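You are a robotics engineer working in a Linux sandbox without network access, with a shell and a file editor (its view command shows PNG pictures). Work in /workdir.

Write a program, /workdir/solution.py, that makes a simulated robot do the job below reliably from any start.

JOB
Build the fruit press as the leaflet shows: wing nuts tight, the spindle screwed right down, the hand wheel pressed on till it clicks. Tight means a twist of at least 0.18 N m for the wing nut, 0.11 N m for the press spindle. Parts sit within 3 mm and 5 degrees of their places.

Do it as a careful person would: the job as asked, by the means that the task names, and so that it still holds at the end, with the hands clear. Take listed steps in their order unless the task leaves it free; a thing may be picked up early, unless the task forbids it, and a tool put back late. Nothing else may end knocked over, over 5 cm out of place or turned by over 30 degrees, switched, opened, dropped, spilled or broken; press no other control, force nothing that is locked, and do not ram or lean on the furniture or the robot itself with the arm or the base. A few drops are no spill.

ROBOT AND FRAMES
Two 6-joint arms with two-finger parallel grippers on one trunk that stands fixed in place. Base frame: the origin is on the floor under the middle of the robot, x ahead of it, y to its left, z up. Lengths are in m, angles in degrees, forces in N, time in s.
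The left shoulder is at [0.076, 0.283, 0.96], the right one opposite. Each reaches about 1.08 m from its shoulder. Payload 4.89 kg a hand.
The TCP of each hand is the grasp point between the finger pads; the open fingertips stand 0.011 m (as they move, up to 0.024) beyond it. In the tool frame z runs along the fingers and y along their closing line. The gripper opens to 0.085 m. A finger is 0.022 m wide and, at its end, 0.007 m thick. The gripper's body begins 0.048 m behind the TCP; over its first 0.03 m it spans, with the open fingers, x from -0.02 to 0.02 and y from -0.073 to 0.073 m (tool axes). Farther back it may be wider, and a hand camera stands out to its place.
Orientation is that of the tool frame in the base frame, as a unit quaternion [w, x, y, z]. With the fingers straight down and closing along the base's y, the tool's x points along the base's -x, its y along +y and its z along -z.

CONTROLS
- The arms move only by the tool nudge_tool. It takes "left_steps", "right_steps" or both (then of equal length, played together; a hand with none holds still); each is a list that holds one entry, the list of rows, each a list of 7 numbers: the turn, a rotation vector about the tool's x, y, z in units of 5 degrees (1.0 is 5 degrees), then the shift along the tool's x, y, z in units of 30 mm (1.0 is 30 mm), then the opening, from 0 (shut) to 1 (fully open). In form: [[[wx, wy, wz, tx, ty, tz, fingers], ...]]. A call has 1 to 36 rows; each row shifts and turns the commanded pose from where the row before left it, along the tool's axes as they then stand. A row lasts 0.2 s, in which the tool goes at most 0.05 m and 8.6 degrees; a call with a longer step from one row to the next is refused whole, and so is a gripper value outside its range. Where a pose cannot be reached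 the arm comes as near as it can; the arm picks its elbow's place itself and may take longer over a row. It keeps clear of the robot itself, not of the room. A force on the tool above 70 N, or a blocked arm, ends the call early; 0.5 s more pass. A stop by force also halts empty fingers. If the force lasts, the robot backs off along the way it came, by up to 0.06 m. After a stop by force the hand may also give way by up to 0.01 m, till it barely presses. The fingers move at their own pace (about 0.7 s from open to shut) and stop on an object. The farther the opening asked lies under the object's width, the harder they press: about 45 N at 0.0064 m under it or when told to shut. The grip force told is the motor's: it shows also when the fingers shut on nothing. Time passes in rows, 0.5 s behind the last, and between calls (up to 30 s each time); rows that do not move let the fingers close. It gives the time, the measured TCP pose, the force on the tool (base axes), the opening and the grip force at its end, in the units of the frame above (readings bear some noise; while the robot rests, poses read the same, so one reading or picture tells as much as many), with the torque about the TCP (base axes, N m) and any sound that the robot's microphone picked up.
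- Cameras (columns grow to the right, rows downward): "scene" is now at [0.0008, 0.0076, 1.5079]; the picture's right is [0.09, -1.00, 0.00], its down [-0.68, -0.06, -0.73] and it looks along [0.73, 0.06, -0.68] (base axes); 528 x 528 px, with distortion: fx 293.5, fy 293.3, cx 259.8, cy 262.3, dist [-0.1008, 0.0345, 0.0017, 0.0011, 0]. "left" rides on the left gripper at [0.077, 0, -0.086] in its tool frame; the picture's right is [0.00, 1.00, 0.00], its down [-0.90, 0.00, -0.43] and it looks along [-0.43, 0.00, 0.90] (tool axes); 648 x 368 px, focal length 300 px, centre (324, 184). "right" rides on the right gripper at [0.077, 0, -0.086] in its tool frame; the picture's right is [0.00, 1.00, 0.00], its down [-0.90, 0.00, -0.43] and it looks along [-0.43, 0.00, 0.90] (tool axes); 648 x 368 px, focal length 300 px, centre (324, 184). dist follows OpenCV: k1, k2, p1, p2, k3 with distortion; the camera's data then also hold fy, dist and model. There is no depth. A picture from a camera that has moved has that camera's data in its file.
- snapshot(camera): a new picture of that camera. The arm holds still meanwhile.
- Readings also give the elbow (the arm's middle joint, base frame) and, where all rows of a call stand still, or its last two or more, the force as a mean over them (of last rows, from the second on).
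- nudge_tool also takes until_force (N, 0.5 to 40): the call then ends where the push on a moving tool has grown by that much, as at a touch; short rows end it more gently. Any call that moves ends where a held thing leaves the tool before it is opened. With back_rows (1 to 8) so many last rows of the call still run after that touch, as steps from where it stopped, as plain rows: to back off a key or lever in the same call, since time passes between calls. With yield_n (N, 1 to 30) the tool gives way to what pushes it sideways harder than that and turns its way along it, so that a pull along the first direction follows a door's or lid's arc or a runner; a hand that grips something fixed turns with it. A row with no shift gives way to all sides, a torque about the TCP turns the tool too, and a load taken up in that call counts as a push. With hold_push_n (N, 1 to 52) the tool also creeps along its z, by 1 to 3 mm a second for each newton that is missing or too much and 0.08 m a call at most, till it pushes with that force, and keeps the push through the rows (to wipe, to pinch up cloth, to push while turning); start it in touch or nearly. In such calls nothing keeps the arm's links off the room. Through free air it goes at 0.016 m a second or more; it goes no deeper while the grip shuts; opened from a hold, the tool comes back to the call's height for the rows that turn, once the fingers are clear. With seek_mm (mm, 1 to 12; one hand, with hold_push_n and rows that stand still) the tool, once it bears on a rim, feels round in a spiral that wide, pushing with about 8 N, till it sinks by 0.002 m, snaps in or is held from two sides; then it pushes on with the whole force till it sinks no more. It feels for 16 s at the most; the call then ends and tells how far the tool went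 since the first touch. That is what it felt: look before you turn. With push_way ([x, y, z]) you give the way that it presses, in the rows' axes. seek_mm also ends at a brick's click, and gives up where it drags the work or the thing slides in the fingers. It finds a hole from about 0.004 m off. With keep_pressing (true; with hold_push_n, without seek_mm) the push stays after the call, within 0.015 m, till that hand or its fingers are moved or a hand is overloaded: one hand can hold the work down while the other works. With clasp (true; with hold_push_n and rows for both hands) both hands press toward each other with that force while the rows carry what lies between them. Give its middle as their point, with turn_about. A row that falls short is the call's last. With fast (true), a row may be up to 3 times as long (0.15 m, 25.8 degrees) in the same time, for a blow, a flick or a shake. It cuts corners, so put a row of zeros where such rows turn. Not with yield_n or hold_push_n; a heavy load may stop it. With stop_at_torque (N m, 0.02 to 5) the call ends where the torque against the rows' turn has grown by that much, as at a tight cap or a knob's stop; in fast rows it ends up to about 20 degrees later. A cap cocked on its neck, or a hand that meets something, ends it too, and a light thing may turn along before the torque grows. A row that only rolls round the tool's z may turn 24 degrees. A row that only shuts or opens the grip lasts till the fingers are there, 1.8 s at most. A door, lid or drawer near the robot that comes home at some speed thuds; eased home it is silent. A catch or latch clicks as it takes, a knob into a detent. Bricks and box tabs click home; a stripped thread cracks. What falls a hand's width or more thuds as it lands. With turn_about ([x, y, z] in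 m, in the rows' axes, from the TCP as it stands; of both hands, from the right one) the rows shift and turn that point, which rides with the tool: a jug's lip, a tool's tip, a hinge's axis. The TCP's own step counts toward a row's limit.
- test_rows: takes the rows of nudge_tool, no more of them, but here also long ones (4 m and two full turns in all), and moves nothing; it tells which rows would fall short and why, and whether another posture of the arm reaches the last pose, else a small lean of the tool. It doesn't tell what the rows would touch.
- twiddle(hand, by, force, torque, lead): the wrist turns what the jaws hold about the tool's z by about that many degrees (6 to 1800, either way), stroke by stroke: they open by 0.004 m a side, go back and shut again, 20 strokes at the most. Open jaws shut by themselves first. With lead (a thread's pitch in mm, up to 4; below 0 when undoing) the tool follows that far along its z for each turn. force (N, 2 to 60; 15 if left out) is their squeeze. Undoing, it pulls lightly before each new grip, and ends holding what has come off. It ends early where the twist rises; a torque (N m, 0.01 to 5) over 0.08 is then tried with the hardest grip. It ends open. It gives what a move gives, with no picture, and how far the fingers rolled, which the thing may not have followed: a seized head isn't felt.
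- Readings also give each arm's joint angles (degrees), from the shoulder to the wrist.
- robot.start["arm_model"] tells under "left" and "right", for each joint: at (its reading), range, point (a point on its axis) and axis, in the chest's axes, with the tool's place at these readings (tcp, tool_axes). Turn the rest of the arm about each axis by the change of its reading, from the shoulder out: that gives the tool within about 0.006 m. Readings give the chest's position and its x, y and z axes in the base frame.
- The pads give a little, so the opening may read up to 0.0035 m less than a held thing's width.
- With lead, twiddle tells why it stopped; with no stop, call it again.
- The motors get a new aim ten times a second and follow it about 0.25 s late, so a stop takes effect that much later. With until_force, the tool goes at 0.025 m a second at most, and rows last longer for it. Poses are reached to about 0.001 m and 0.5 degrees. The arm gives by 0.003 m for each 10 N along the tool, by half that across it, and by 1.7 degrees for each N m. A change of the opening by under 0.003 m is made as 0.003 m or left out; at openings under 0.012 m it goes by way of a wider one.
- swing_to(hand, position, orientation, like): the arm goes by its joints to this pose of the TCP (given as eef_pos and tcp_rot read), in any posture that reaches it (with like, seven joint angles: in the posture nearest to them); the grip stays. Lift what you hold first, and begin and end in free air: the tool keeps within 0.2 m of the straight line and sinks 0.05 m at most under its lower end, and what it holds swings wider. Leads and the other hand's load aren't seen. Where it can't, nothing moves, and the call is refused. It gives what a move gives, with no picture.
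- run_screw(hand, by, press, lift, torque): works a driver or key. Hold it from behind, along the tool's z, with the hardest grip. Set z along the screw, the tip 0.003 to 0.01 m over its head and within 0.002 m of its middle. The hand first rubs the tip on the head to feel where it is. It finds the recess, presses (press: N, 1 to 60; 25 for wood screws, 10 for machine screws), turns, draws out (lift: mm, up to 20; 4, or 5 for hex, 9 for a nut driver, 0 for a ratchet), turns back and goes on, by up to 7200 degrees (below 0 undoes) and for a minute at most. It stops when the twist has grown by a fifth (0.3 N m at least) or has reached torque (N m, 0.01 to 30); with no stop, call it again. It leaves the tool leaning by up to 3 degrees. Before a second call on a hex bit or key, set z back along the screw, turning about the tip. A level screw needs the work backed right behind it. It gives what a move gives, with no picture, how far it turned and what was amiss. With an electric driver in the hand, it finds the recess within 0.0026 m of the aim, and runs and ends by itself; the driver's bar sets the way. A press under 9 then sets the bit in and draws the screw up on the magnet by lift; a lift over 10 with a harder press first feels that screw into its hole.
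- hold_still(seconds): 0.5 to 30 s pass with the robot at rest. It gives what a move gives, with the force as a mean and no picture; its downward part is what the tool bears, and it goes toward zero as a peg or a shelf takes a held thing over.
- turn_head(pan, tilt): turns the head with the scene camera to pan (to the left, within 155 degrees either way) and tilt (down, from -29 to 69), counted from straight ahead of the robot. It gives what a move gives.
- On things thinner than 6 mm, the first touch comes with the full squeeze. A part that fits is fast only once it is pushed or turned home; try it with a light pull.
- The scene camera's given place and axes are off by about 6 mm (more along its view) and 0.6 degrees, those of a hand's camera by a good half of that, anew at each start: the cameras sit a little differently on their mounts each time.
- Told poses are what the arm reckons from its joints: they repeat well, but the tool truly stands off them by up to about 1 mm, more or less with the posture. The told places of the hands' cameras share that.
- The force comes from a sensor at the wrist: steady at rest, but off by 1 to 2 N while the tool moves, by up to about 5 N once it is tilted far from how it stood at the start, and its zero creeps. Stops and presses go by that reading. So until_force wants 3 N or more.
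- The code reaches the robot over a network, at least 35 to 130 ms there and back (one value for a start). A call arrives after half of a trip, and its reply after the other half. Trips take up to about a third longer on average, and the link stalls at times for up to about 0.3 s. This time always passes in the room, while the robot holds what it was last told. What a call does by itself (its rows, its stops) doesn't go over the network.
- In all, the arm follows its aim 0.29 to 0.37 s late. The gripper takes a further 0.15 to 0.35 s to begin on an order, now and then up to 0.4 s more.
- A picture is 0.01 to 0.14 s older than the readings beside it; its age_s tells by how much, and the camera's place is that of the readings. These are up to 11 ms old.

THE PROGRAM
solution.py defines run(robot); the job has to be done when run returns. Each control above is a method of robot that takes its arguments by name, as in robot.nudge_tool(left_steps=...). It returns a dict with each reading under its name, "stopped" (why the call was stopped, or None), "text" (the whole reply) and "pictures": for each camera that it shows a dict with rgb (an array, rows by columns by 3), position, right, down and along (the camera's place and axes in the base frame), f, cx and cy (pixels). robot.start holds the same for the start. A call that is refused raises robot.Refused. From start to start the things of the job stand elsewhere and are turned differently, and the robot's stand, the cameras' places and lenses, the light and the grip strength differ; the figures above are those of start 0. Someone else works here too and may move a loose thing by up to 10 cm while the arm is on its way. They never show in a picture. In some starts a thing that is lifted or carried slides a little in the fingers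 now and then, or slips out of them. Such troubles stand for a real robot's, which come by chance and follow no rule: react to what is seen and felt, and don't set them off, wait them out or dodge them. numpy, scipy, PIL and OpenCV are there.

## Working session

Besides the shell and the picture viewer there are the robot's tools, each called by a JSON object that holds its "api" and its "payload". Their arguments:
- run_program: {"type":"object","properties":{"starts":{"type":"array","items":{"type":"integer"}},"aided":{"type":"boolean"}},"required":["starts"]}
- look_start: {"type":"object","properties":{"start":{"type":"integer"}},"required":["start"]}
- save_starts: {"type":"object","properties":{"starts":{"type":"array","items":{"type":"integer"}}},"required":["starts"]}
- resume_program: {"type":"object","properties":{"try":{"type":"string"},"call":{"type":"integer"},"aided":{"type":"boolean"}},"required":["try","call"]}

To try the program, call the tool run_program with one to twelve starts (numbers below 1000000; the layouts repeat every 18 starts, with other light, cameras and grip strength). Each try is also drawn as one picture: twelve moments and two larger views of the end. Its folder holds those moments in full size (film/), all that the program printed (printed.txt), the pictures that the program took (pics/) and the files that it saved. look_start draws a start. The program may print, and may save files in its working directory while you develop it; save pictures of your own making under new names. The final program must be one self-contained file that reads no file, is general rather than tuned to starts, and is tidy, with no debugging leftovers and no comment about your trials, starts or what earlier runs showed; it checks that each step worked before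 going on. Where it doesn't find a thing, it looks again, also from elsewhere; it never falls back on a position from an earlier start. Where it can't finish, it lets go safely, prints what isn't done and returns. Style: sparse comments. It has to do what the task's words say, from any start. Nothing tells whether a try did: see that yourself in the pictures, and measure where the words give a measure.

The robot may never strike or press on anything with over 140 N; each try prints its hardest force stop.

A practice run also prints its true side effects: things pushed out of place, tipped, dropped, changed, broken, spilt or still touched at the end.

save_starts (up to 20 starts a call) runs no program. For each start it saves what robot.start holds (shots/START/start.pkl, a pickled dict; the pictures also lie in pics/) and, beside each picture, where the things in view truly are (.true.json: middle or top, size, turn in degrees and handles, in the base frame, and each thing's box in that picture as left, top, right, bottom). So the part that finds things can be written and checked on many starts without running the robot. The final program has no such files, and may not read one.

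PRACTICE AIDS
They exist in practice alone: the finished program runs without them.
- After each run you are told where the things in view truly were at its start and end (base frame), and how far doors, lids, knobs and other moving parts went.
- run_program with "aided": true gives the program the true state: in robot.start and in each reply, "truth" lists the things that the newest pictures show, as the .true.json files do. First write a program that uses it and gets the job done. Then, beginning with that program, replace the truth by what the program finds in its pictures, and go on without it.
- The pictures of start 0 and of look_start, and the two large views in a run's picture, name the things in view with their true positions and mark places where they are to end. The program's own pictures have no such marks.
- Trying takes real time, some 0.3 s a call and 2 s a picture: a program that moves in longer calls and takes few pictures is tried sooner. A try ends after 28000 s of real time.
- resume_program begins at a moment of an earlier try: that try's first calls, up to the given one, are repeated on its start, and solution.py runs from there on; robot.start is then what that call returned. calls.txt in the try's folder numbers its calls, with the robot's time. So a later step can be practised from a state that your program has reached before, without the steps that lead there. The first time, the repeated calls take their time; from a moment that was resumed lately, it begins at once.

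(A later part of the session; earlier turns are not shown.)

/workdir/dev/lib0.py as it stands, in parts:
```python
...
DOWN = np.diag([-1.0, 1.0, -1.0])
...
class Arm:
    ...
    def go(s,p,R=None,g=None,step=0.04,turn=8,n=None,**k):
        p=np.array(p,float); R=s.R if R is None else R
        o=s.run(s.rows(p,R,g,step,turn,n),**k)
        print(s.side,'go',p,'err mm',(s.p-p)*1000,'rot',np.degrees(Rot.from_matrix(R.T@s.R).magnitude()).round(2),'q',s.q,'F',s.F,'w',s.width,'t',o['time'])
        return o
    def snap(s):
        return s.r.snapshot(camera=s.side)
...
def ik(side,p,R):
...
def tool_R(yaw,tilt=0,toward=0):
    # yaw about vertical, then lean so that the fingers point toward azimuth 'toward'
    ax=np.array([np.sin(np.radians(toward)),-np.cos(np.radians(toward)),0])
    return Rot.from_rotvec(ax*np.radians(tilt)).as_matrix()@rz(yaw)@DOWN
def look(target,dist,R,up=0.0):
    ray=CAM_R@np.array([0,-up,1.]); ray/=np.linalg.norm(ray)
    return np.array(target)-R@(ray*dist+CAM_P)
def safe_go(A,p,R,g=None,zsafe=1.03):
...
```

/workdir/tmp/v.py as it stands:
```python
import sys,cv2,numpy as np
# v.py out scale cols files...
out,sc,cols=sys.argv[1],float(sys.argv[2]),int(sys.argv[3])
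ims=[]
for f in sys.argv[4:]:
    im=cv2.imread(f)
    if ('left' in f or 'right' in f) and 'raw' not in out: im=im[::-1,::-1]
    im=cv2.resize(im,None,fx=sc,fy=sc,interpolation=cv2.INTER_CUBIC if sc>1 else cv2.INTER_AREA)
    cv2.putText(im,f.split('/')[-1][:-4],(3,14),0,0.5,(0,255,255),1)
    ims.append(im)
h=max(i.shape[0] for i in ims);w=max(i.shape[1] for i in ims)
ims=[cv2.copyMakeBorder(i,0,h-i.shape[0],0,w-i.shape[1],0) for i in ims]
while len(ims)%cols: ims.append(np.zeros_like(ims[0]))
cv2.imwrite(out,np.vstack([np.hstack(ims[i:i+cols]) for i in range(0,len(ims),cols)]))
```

View /workdir/tmp/a.png

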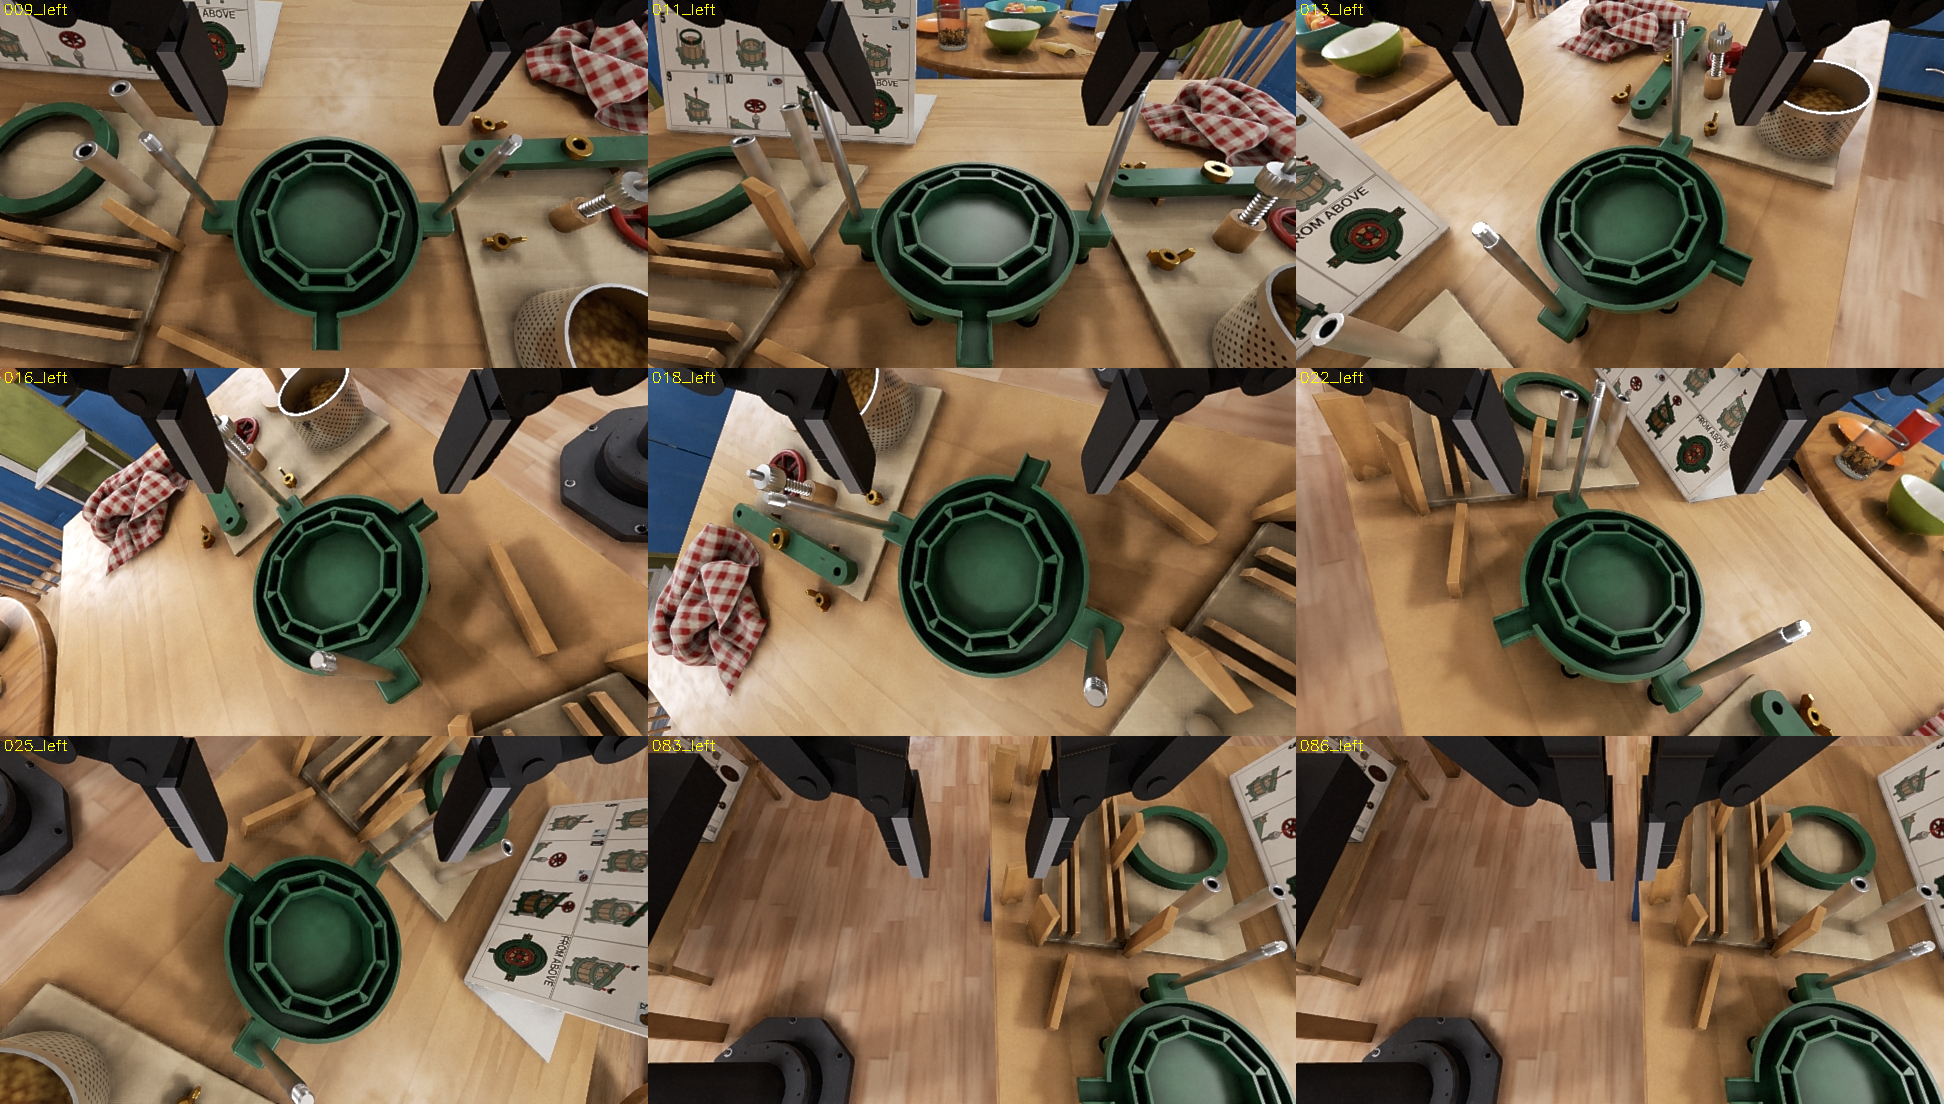

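```bash
cd /workdir; P=runs/003_start0; python3 tmp/v.py tmp/a.png 1 3 $(ls $P/pics/*right.png | sed -n 2,13p); python3 tmp/v.py tmp/b.png 1.4 2 $(ls $P/pics/*right.png | sed -n 14,21p)
```

```text
(no output)
```

View /workdir/tmp/a.png

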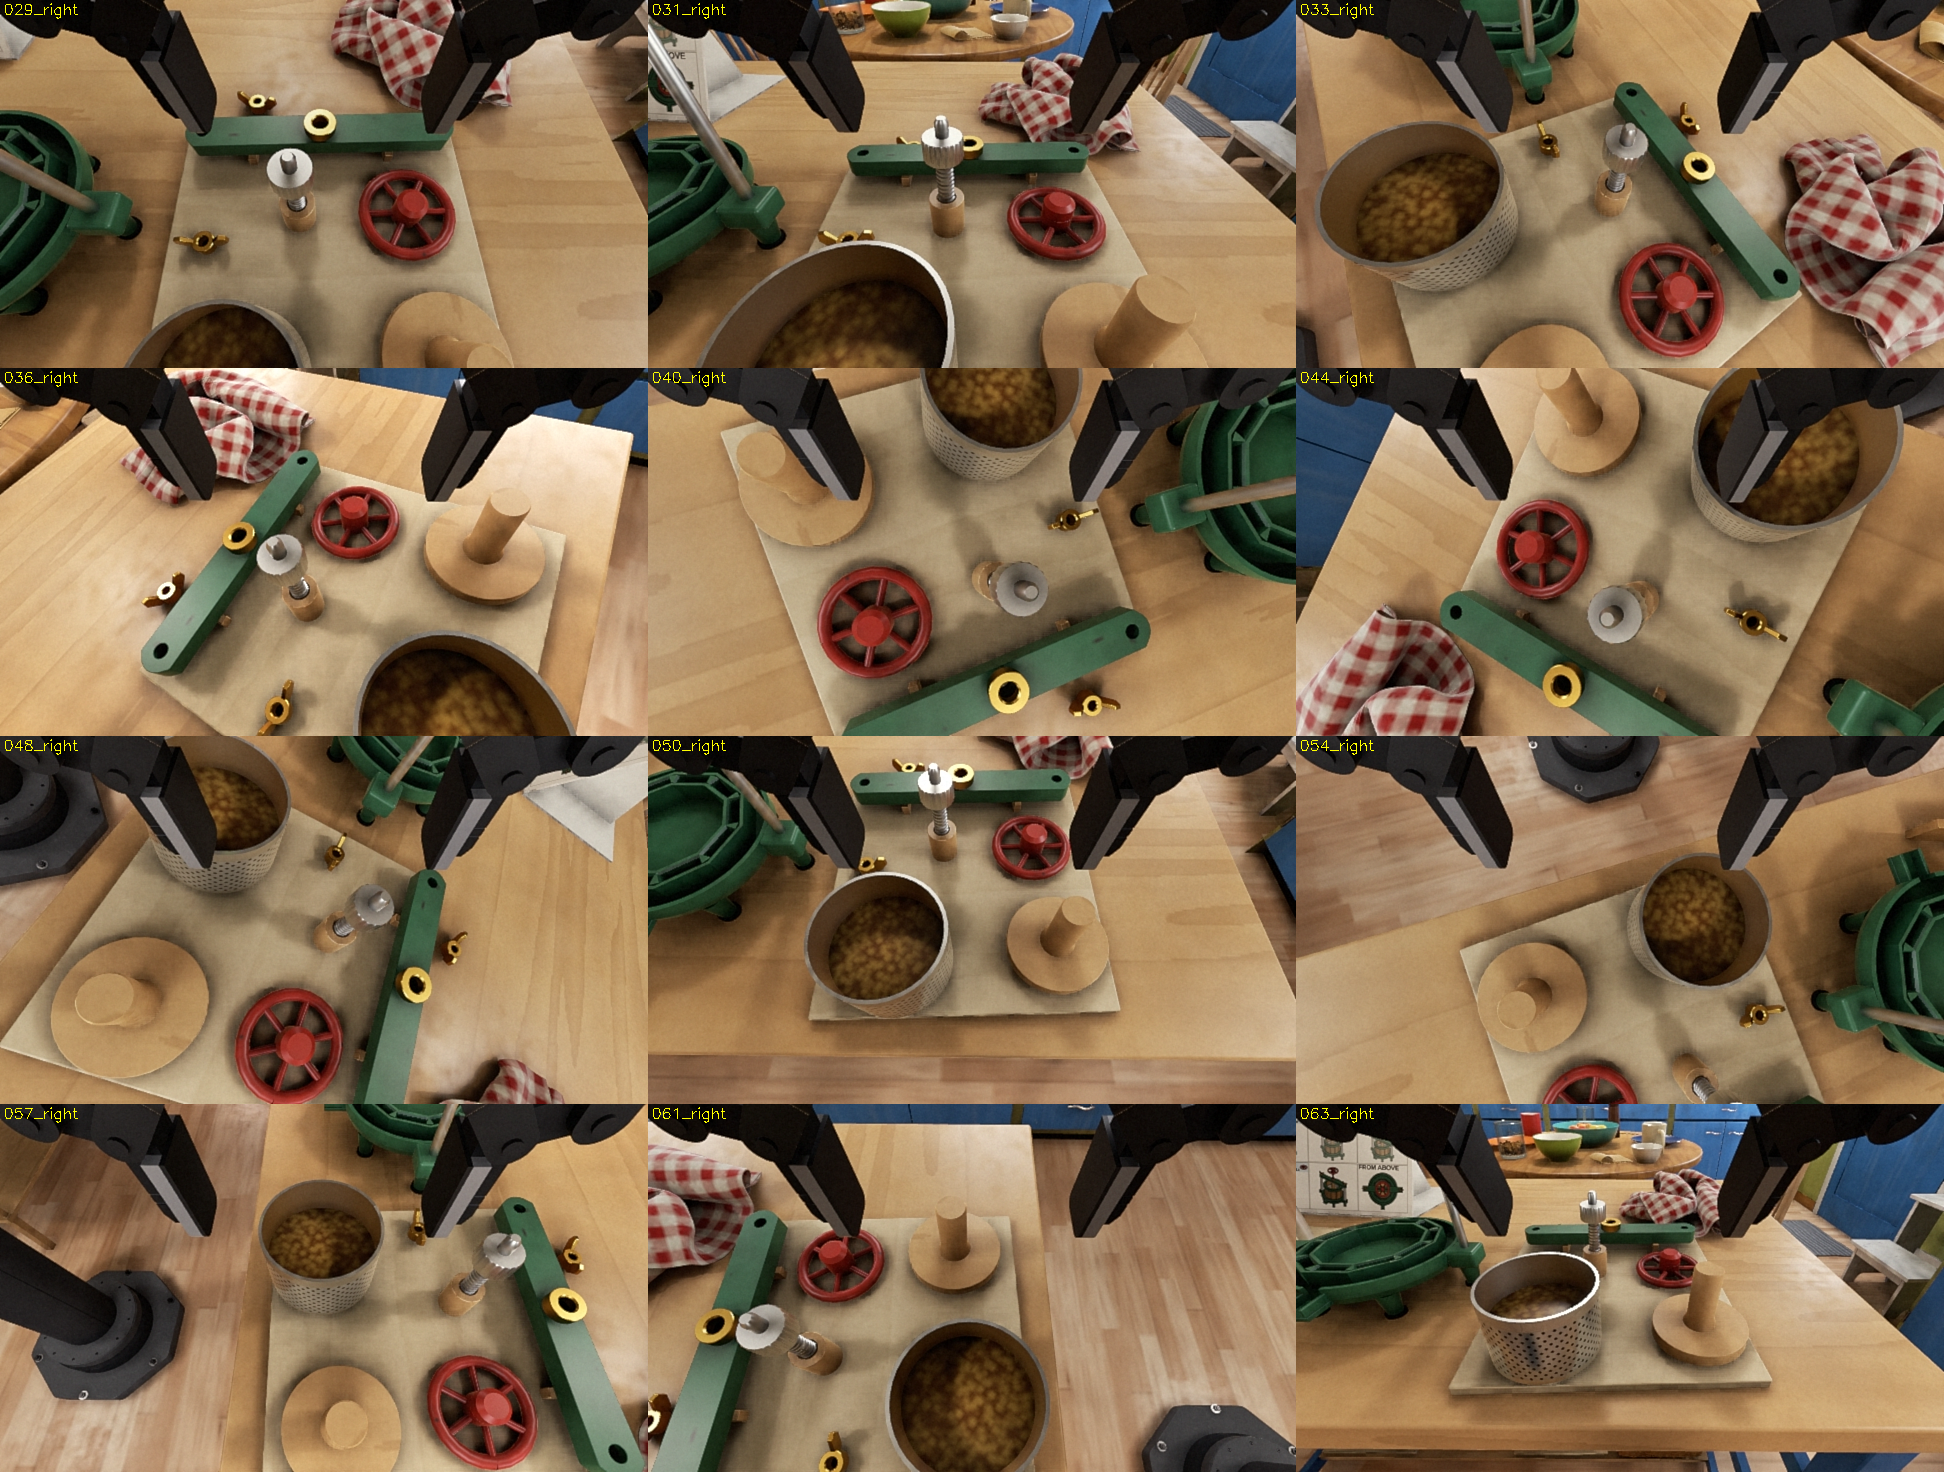

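View /workdir/tmp/b.png

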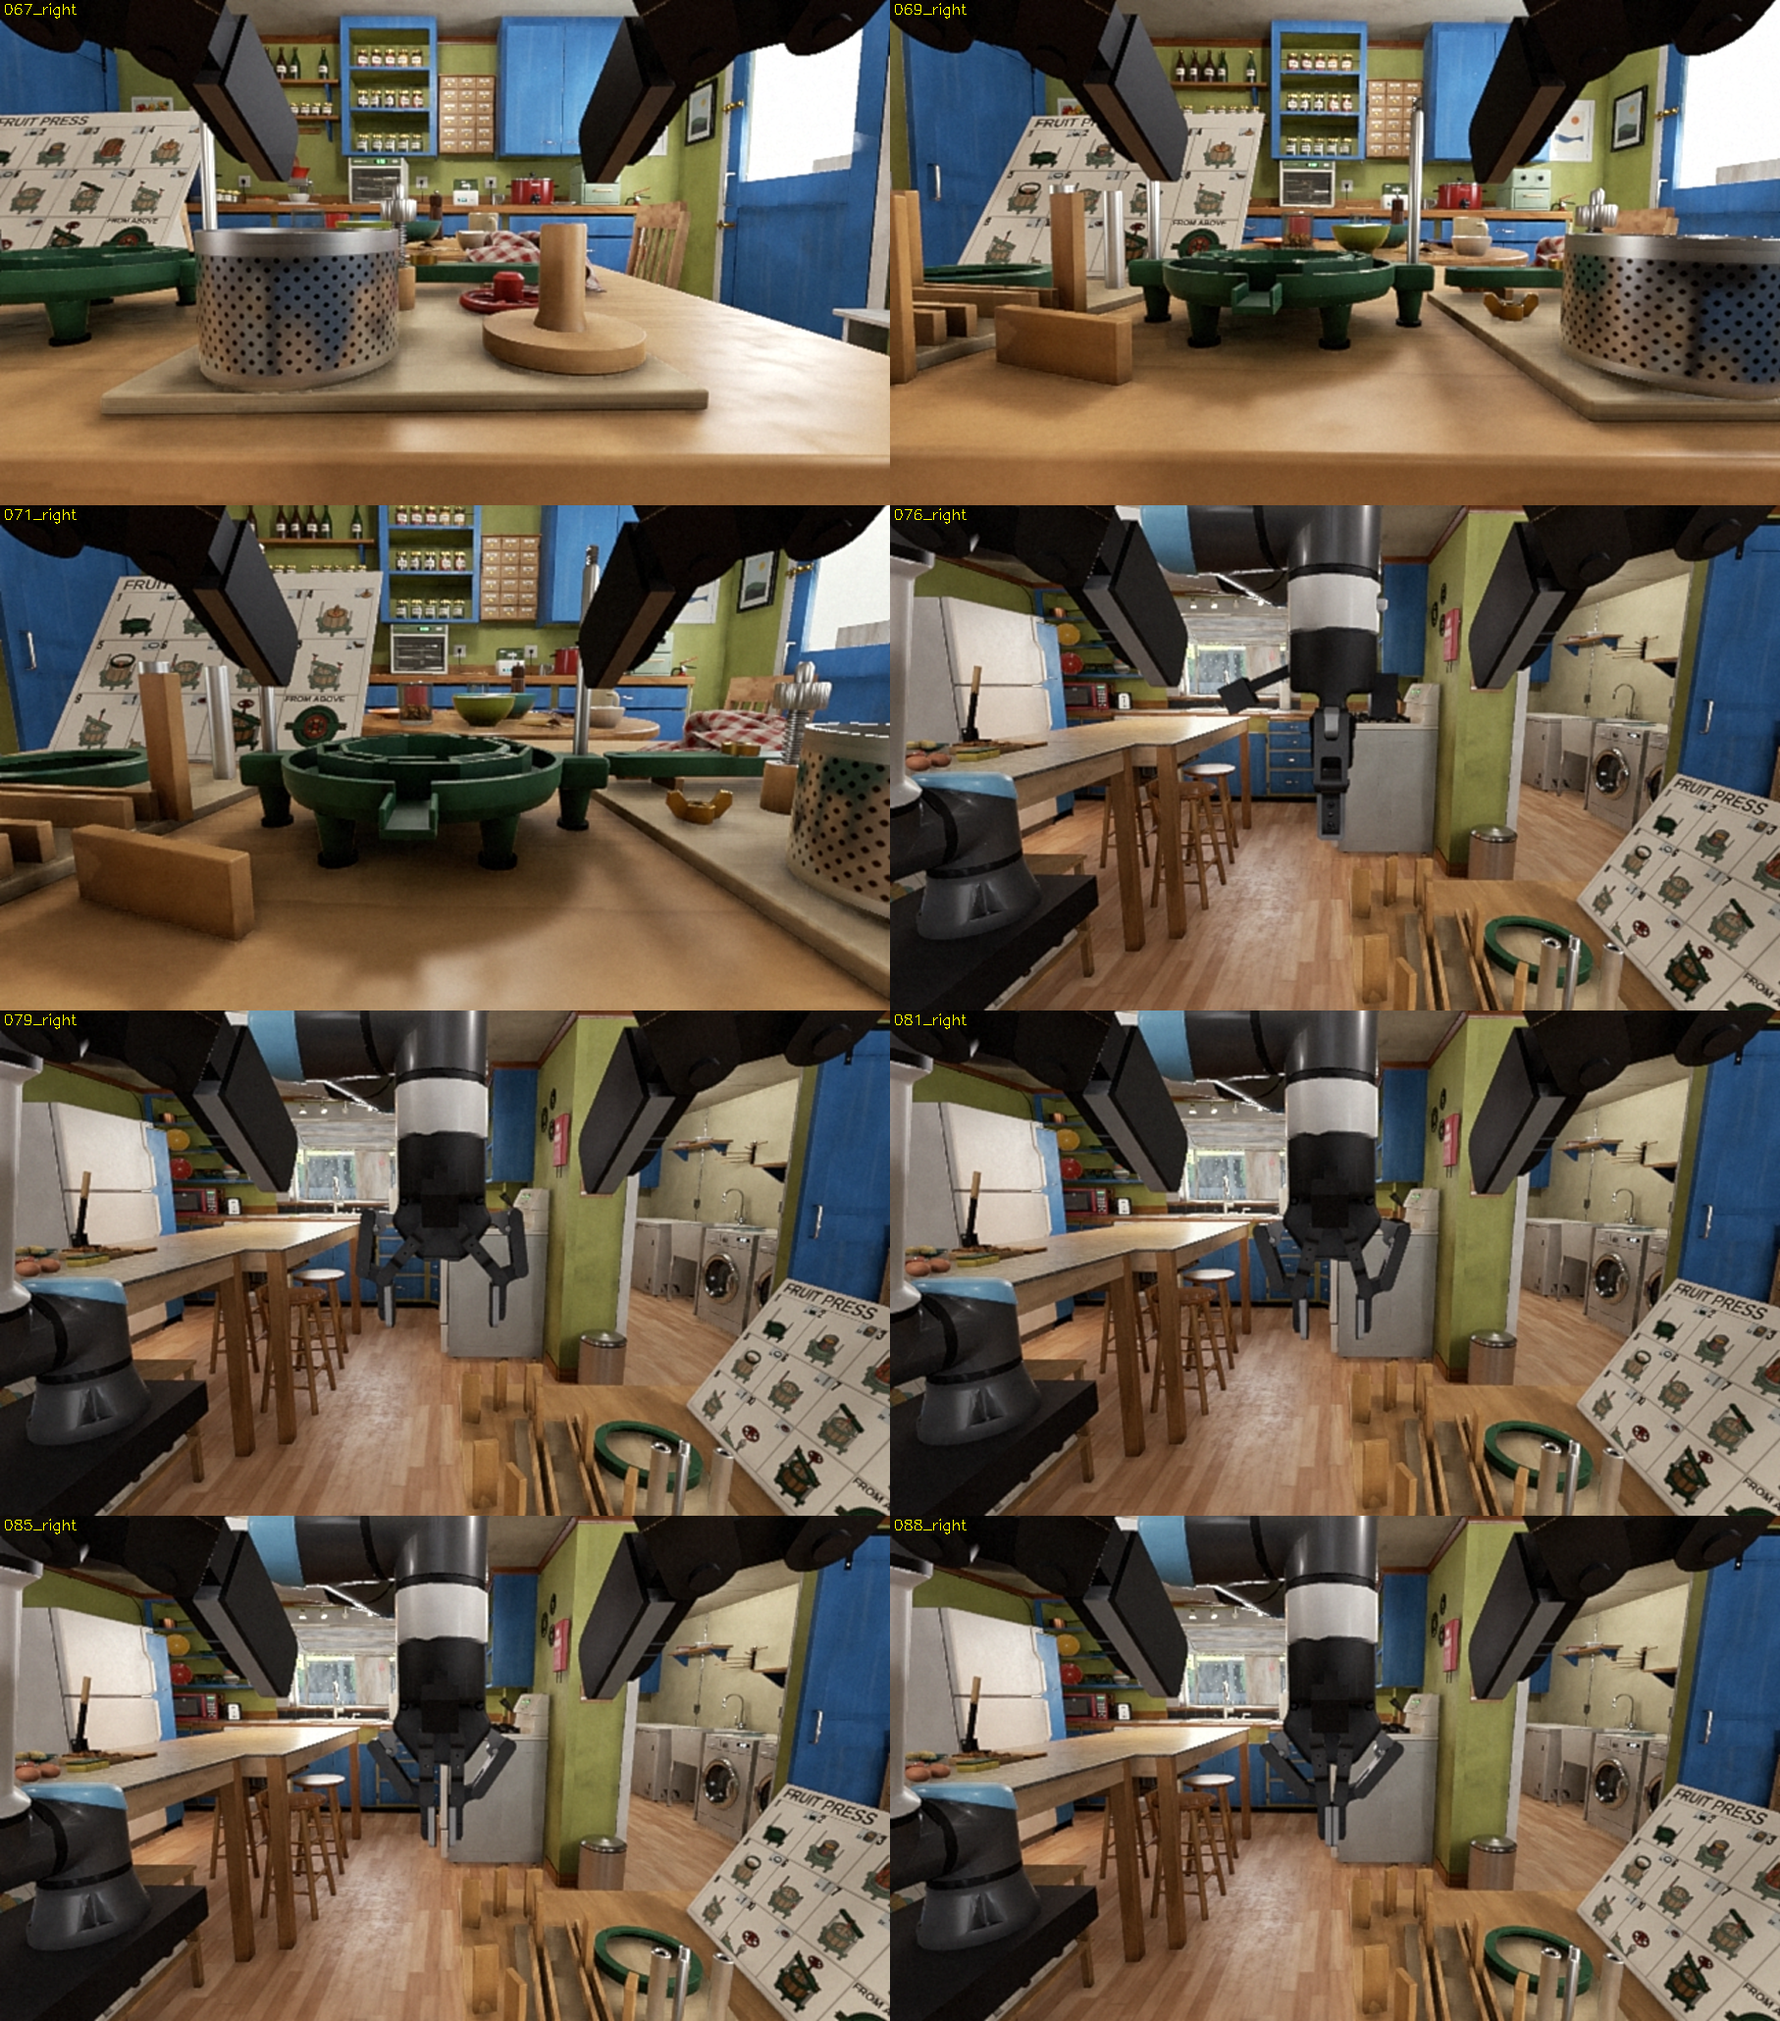

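```bash
cd /workdir; python3 - <<'E'
import pickle,cv2,numpy as np,json
ims=[]
for s in range(18):
    d=pickle.load(open(f'shots/{s}/start.pkl','rb'))
    im=d['pictures']['left']['rgb'][::-1,::-1][40:280,110:540].copy()
    cv2.putText(im,str(s),(5,25),0,0.9,(255,255,0),2)
    ims.append(im)
cv2.imwrite('tmp/a.png',np.vstack([np.hstack(ims[i:i+4]) for i in range(0,16,4)])[...,::-1])
print([t for t in json.load(open('shots/4/pics/000_scene.true.json'))['things'] if t['name']=='wing nut'])
E
```

```text
[{'name': 'wing nut', 'centre': [0.789, 0.015, 0.76], 'size': [0.044, 0.018, 0.021], 'yaw': -92.0, 'tilt': 0, 'foot_top_z': [0.75, 0.771]}]
```

View /workdir/tmp/a.png

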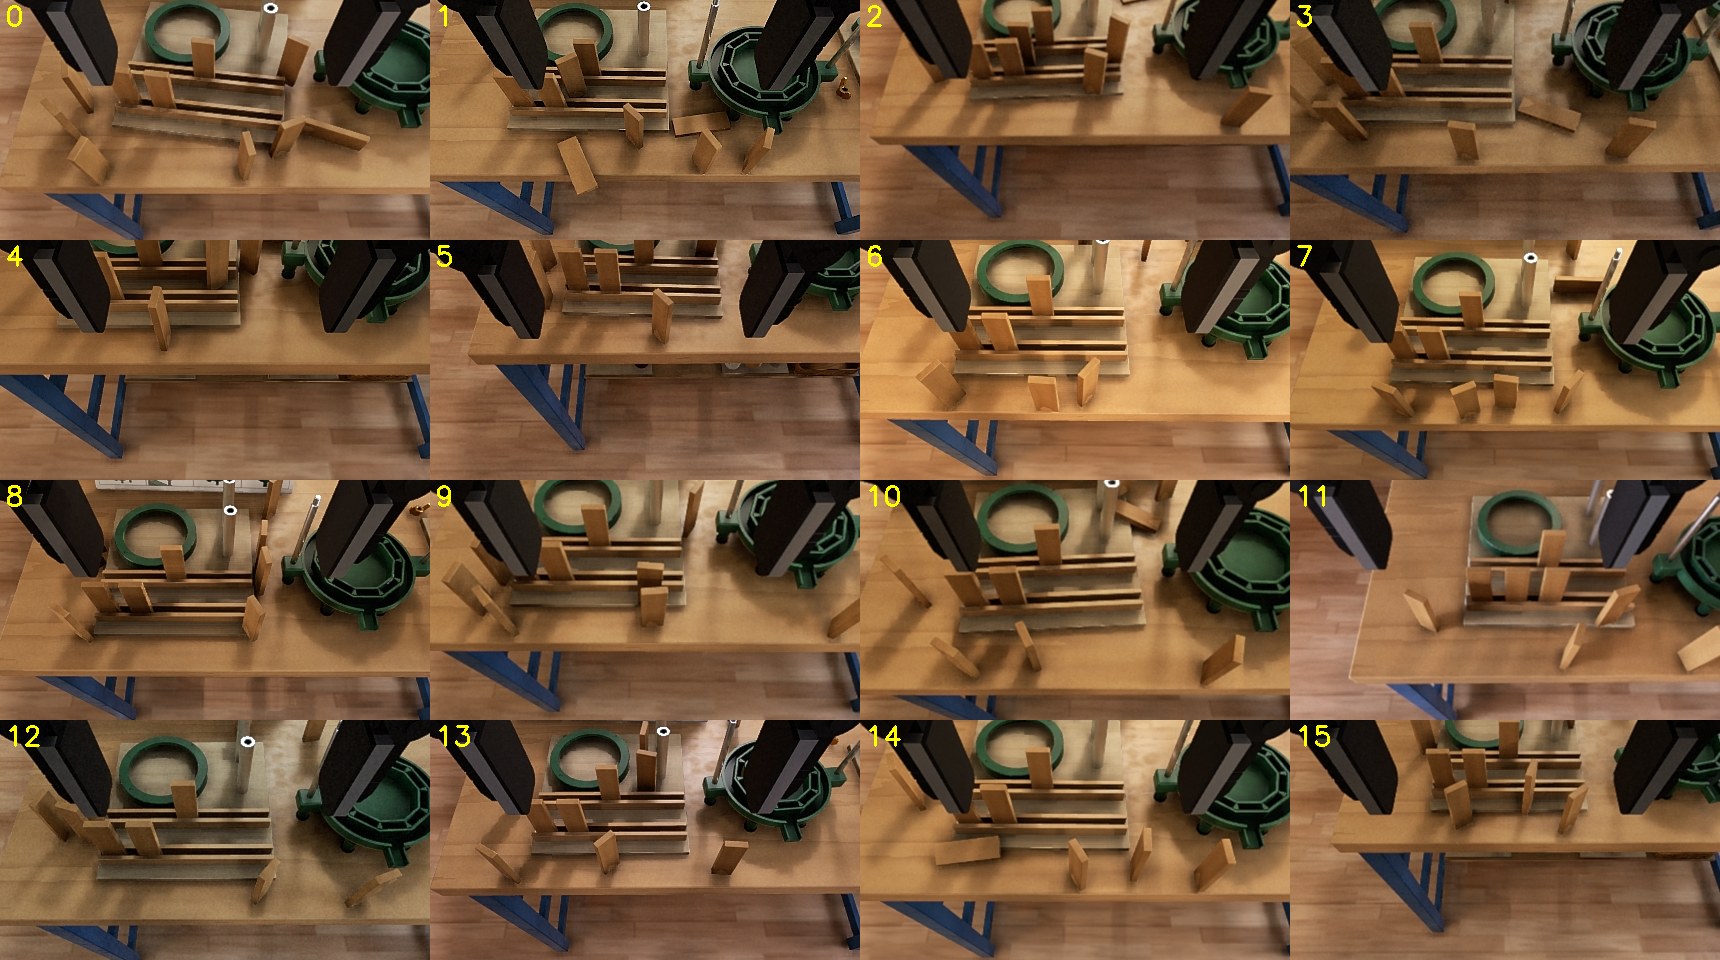

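```bash
cd /workdir; python3 - <<'E'
import json,numpy as np,cv2
W=1500;H=800
im=np.full((H,W,3),255,np.uint8)
def px(p): return (int(W/2+100-p[1]*1200),int(H/2-p[0]*1200))
cols={'oak stave':(0,120,200),'pulp strainer':(100,100,100),'top hoop':(0,150,0),'pressing plate':(200,0,200),'crossbar':(0,80,0),'spacer tube':(255,0,0),'wing nut':(0,200,255),'press base':(0,0,0)}
for s in range(18):
    T=json.load(open(f'shots/{s}/pics/000_scene.true.json'))['things']
    b=np.array([t for t in T if t['name']=='press base'][0]['centre'])
    for t in T:
        d=np.array(t['centre'])-b
        cv2.circle(im,px(d),5,cols[t['name']],-1 if t['tilt']<5 else 1)
        if t['name']=='oak stave' and (t['tilt']>3 or t['centre'][0]>0.93 or t['foot_top_z'][0] not in(0.74,0.75)): print(s,t['centre'],t['yaw'],t['tilt'],t['foot_top_z'])
        if t['name']!='oak stave' and t['tilt']>0: print('   ',s,t['name'],t['centre'],t['yaw'],t['tilt'],t['foot_top_z'])
        cv2.putText(im,str(s),px(d),0,0.35,(0,0,0))
for x in np.arange(-0.3,0.31,0.1): cv2.line(im,px((x,-0.55)),px((x,0.65)),(200,200,200))
for y in np.arange(-0.5,0.61,0.1): cv2.line(im,px((-0.3,y)),px((0.3,y)),(200,200,200))
cv2.imwrite('tmp/a.png',im)
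E
```

```text
0 [0.729, 0.17, 0.756] -110.0 90 [0.74, 0.773]
1 [0.689, 0.324, 0.745] 9.0 90 [0.74, 0.75]
1 [0.615, 0.526, 0.745] -64.0 90 [0.74, 0.75]
    1 pressing plate [0.683, -0.263, 0.785] 15.0 11 [0.738, 0.831]
2 [0.984, 0.284, 0.745] 17.0 90 [0.74, 0.75]
    2 pressing plate [0.706, -0.334, 0.782] 77.0 8 [0.739, 0.826]
3 [0.686, 0.237, 0.745] 157.0 90 [0.74, 0.75]
3 [0.94, 0.293, 0.797] 150.0 0 [0.75, 0.845]
    3 pressing plate [0.702, -0.361, 0.783] -17.0 8 [0.738, 0.828]
4 [0.848, 0.326, 0.756] -4.0 90 [0.74, 0.773]
5 [0.95, 0.22, 0.787] -179.0 0 [0.74, 0.835]
5 [0.975, 0.307, 0.755] -130.0 90 [0.75, 0.76]
5 [1.021, 0.088, 0.787] 112.0 0 [0.74, 0.835]
    5 pressing plate [0.722, -0.386, 0.785] 45.0 11 [0.736, 0.833]
6 [1.011, 0.355, 0.787] -42.0 0 [0.74, 0.835]
6 [0.972, 0.243, 0.787] -8.0 0 [0.74, 0.835]
6 [1.014, 0.142, 0.787] -91.0 0 [0.74, 0.835]
7 [1.019, 0.233, 0.787] 24.0 0 [0.74, 0.835]
7 [0.922, 0.23, 0.756] 0.0 90 [0.74, 0.773]
8 [0.974, 0.3, 0.787] -44.0 0 [0.74, 0.835]
10 [0.948, 0.335, 0.754] -23.0 81 [0.74, 0.768]
10 [1.003, 0.274, 0.787] -69.0 0 [0.74, 0.835]
10 [1.007, 0.351, 0.797] -52.0 0 [0.75, 0.845]
12 [0.971, 0.328, 0.787] -133.0 0 [0.74, 0.835]
12 [0.955, 0.196, 0.787] 101.0 0 [0.74, 0.835]
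13 [1.031, 0.123, 0.787] 29.0 0 [0.74, 0.835]
    13 pressing plate [0.725, -0.396, 0.784] -97.0 10 [0.739, 0.829]
14 [0.714, 0.578, 0.752] 7.0 87 [0.74, 0.765]
14 [1.046, 0.409, 0.762] 91.0 70 [0.739, 0.785]
    14 pressing plate [0.709, -0.324, 0.782] 38.0 7 [0.737, 0.827]
15 [1.013, 0.181, 0.787] -87.0 0 [0.74, 0.835]
15 [1.025, 0.359, 0.787] 93.0 0 [0.74, 0.835]
    15 pressing plate [0.704, -0.347, 0.784] 71.0 10 [0.738, 0.831]
16 [1.001, 0.298, 0.787] -101.0 0 [0.74, 0.835]
16 [0.971, 0.301, 0.787] 99.0 0 [0.74, 0.835]
16 [0.86, 0.293, 0.745] -141.0 90 [0.74, 0.75]
16 [0.981, 0.42, 0.797] -2.0 0 [0.75, 0.845]
17 [0.869, 0.174, 0.745] 21.0 90 [0.74, 0.75]
17 [0.957, 0.229, 0.787] -19.0 0 [0.74, 0.835]
17 [0.946, 0.126, 0.787] 94.0 0 [0.74, 0.835]
```

View /workdir/tmp/a.png

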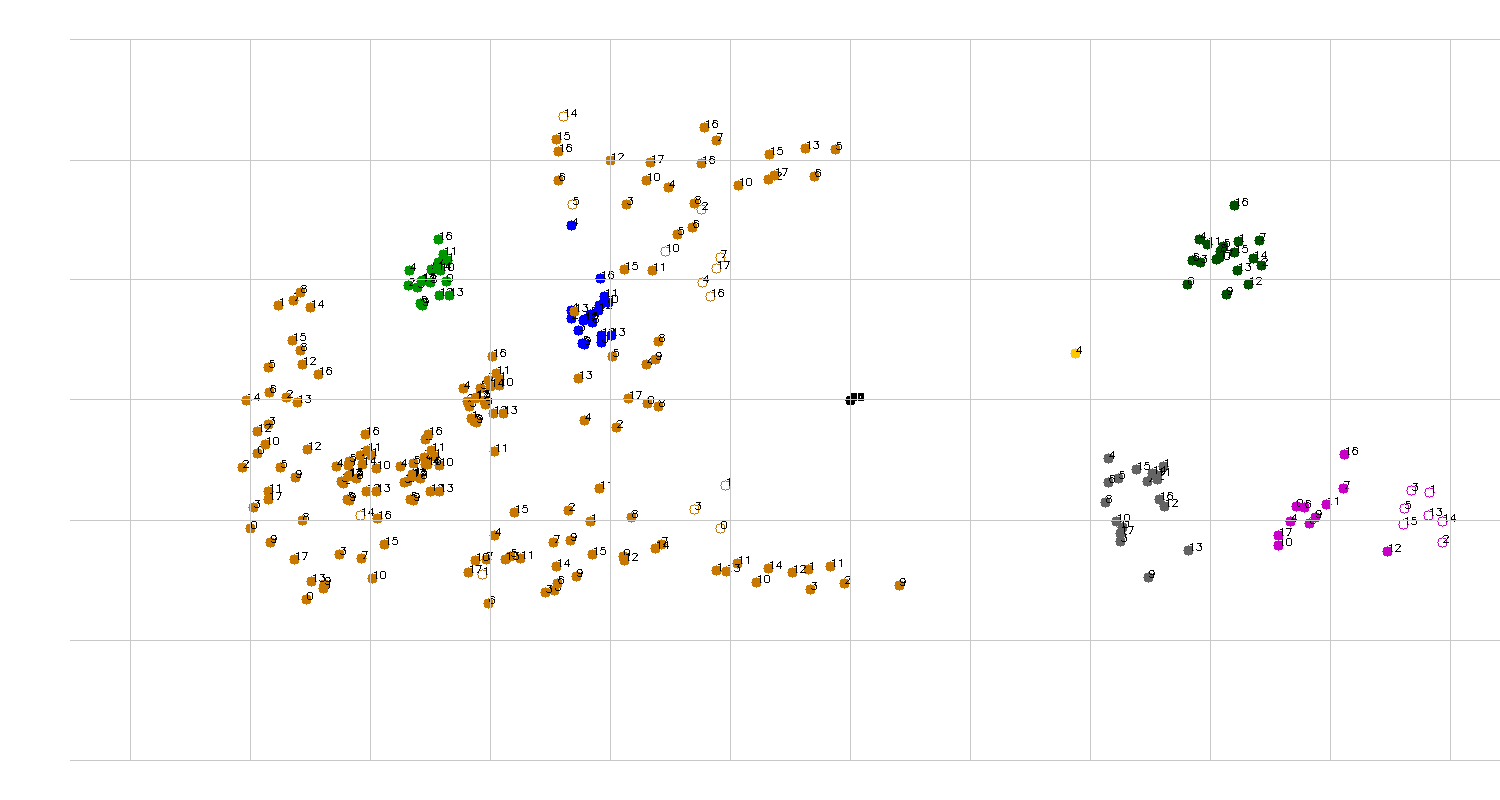

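```bash
cd /workdir; cat dev/lib0.py > solution.py; cat >> solution.py <<'E'
def view(A,tg,yaw,tilt,dist,up=0.12,zmin=0.965):
    sh=np.array([0.06,0.42 if A.side=='left' else -0.42])
    tow=np.degrees(np.arctan2(tg[1]-sh[1],tg[0]-sh[0]))
    for extra in range(0,50,5):
        for dy in (0,-10,10,-20,20):
            R=tool_R(yaw+dy,tilt+extra,tow); d=dist
            while look(tg,d,R,up)[2]<zmin and d<0.6: d+=0.01
            p=look(tg,d,R,up); q,m=ik(A.side,p,R)
            if m>0.012 and abs(q[5])<170:
                safe_go(A,p,R); A.snap(); return
    print('no view',tg)
def run(robot):
    L=Arm(robot,'left'); Rr=Arm(robot,'right')
    T={t['name']:t for t in robot.start['truth']}
    t0=time.time()
    b=np.array(T['press base']['centre']); b[2]=0.79; b[0]+=0.018
    Rr.go([0.55,-0.3,1.05],DOWN)
    for yaw,tilt in [(130,15),(65,0),(0,0),(-70,10),(-150,25)]:
        view(L,b,yaw,tilt,0.28)
    G=[(0.16,0.06),(0.16,0.25),(0.03,0.22),(0.04,0.44),(-0.11,0.44),(-0.12,0.25),(-0.12,0.06)]
    for g in G: view(L,b+[g[0],g[1],0],-150,10,0.28)
    for g in G[::-1]: view(L,b+[g[0],g[1],0],0,0,0.28)
    safe_go(L,np.array([0.55,0.45,1.05]),DOWN)
    for yaw,tilt in [(-130,15),(-60,0),(0,0),(70,10),(160,25)]:
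        view(Rr,b,yaw,tilt,0.28)
    G=[(0.1,-0.2),(0.03,-0.35),(-0.1,-0.42),(-0.1,-0.22)]
    for g in G: view(Rr,b+[g[0],g[1],0],150,10,0.28)
    for g in G[::-1]: view(Rr,b+[g[0],g[1],0],0,0,0.28)
    print(time.time()-t0)
E
```

```text
(no output)
```

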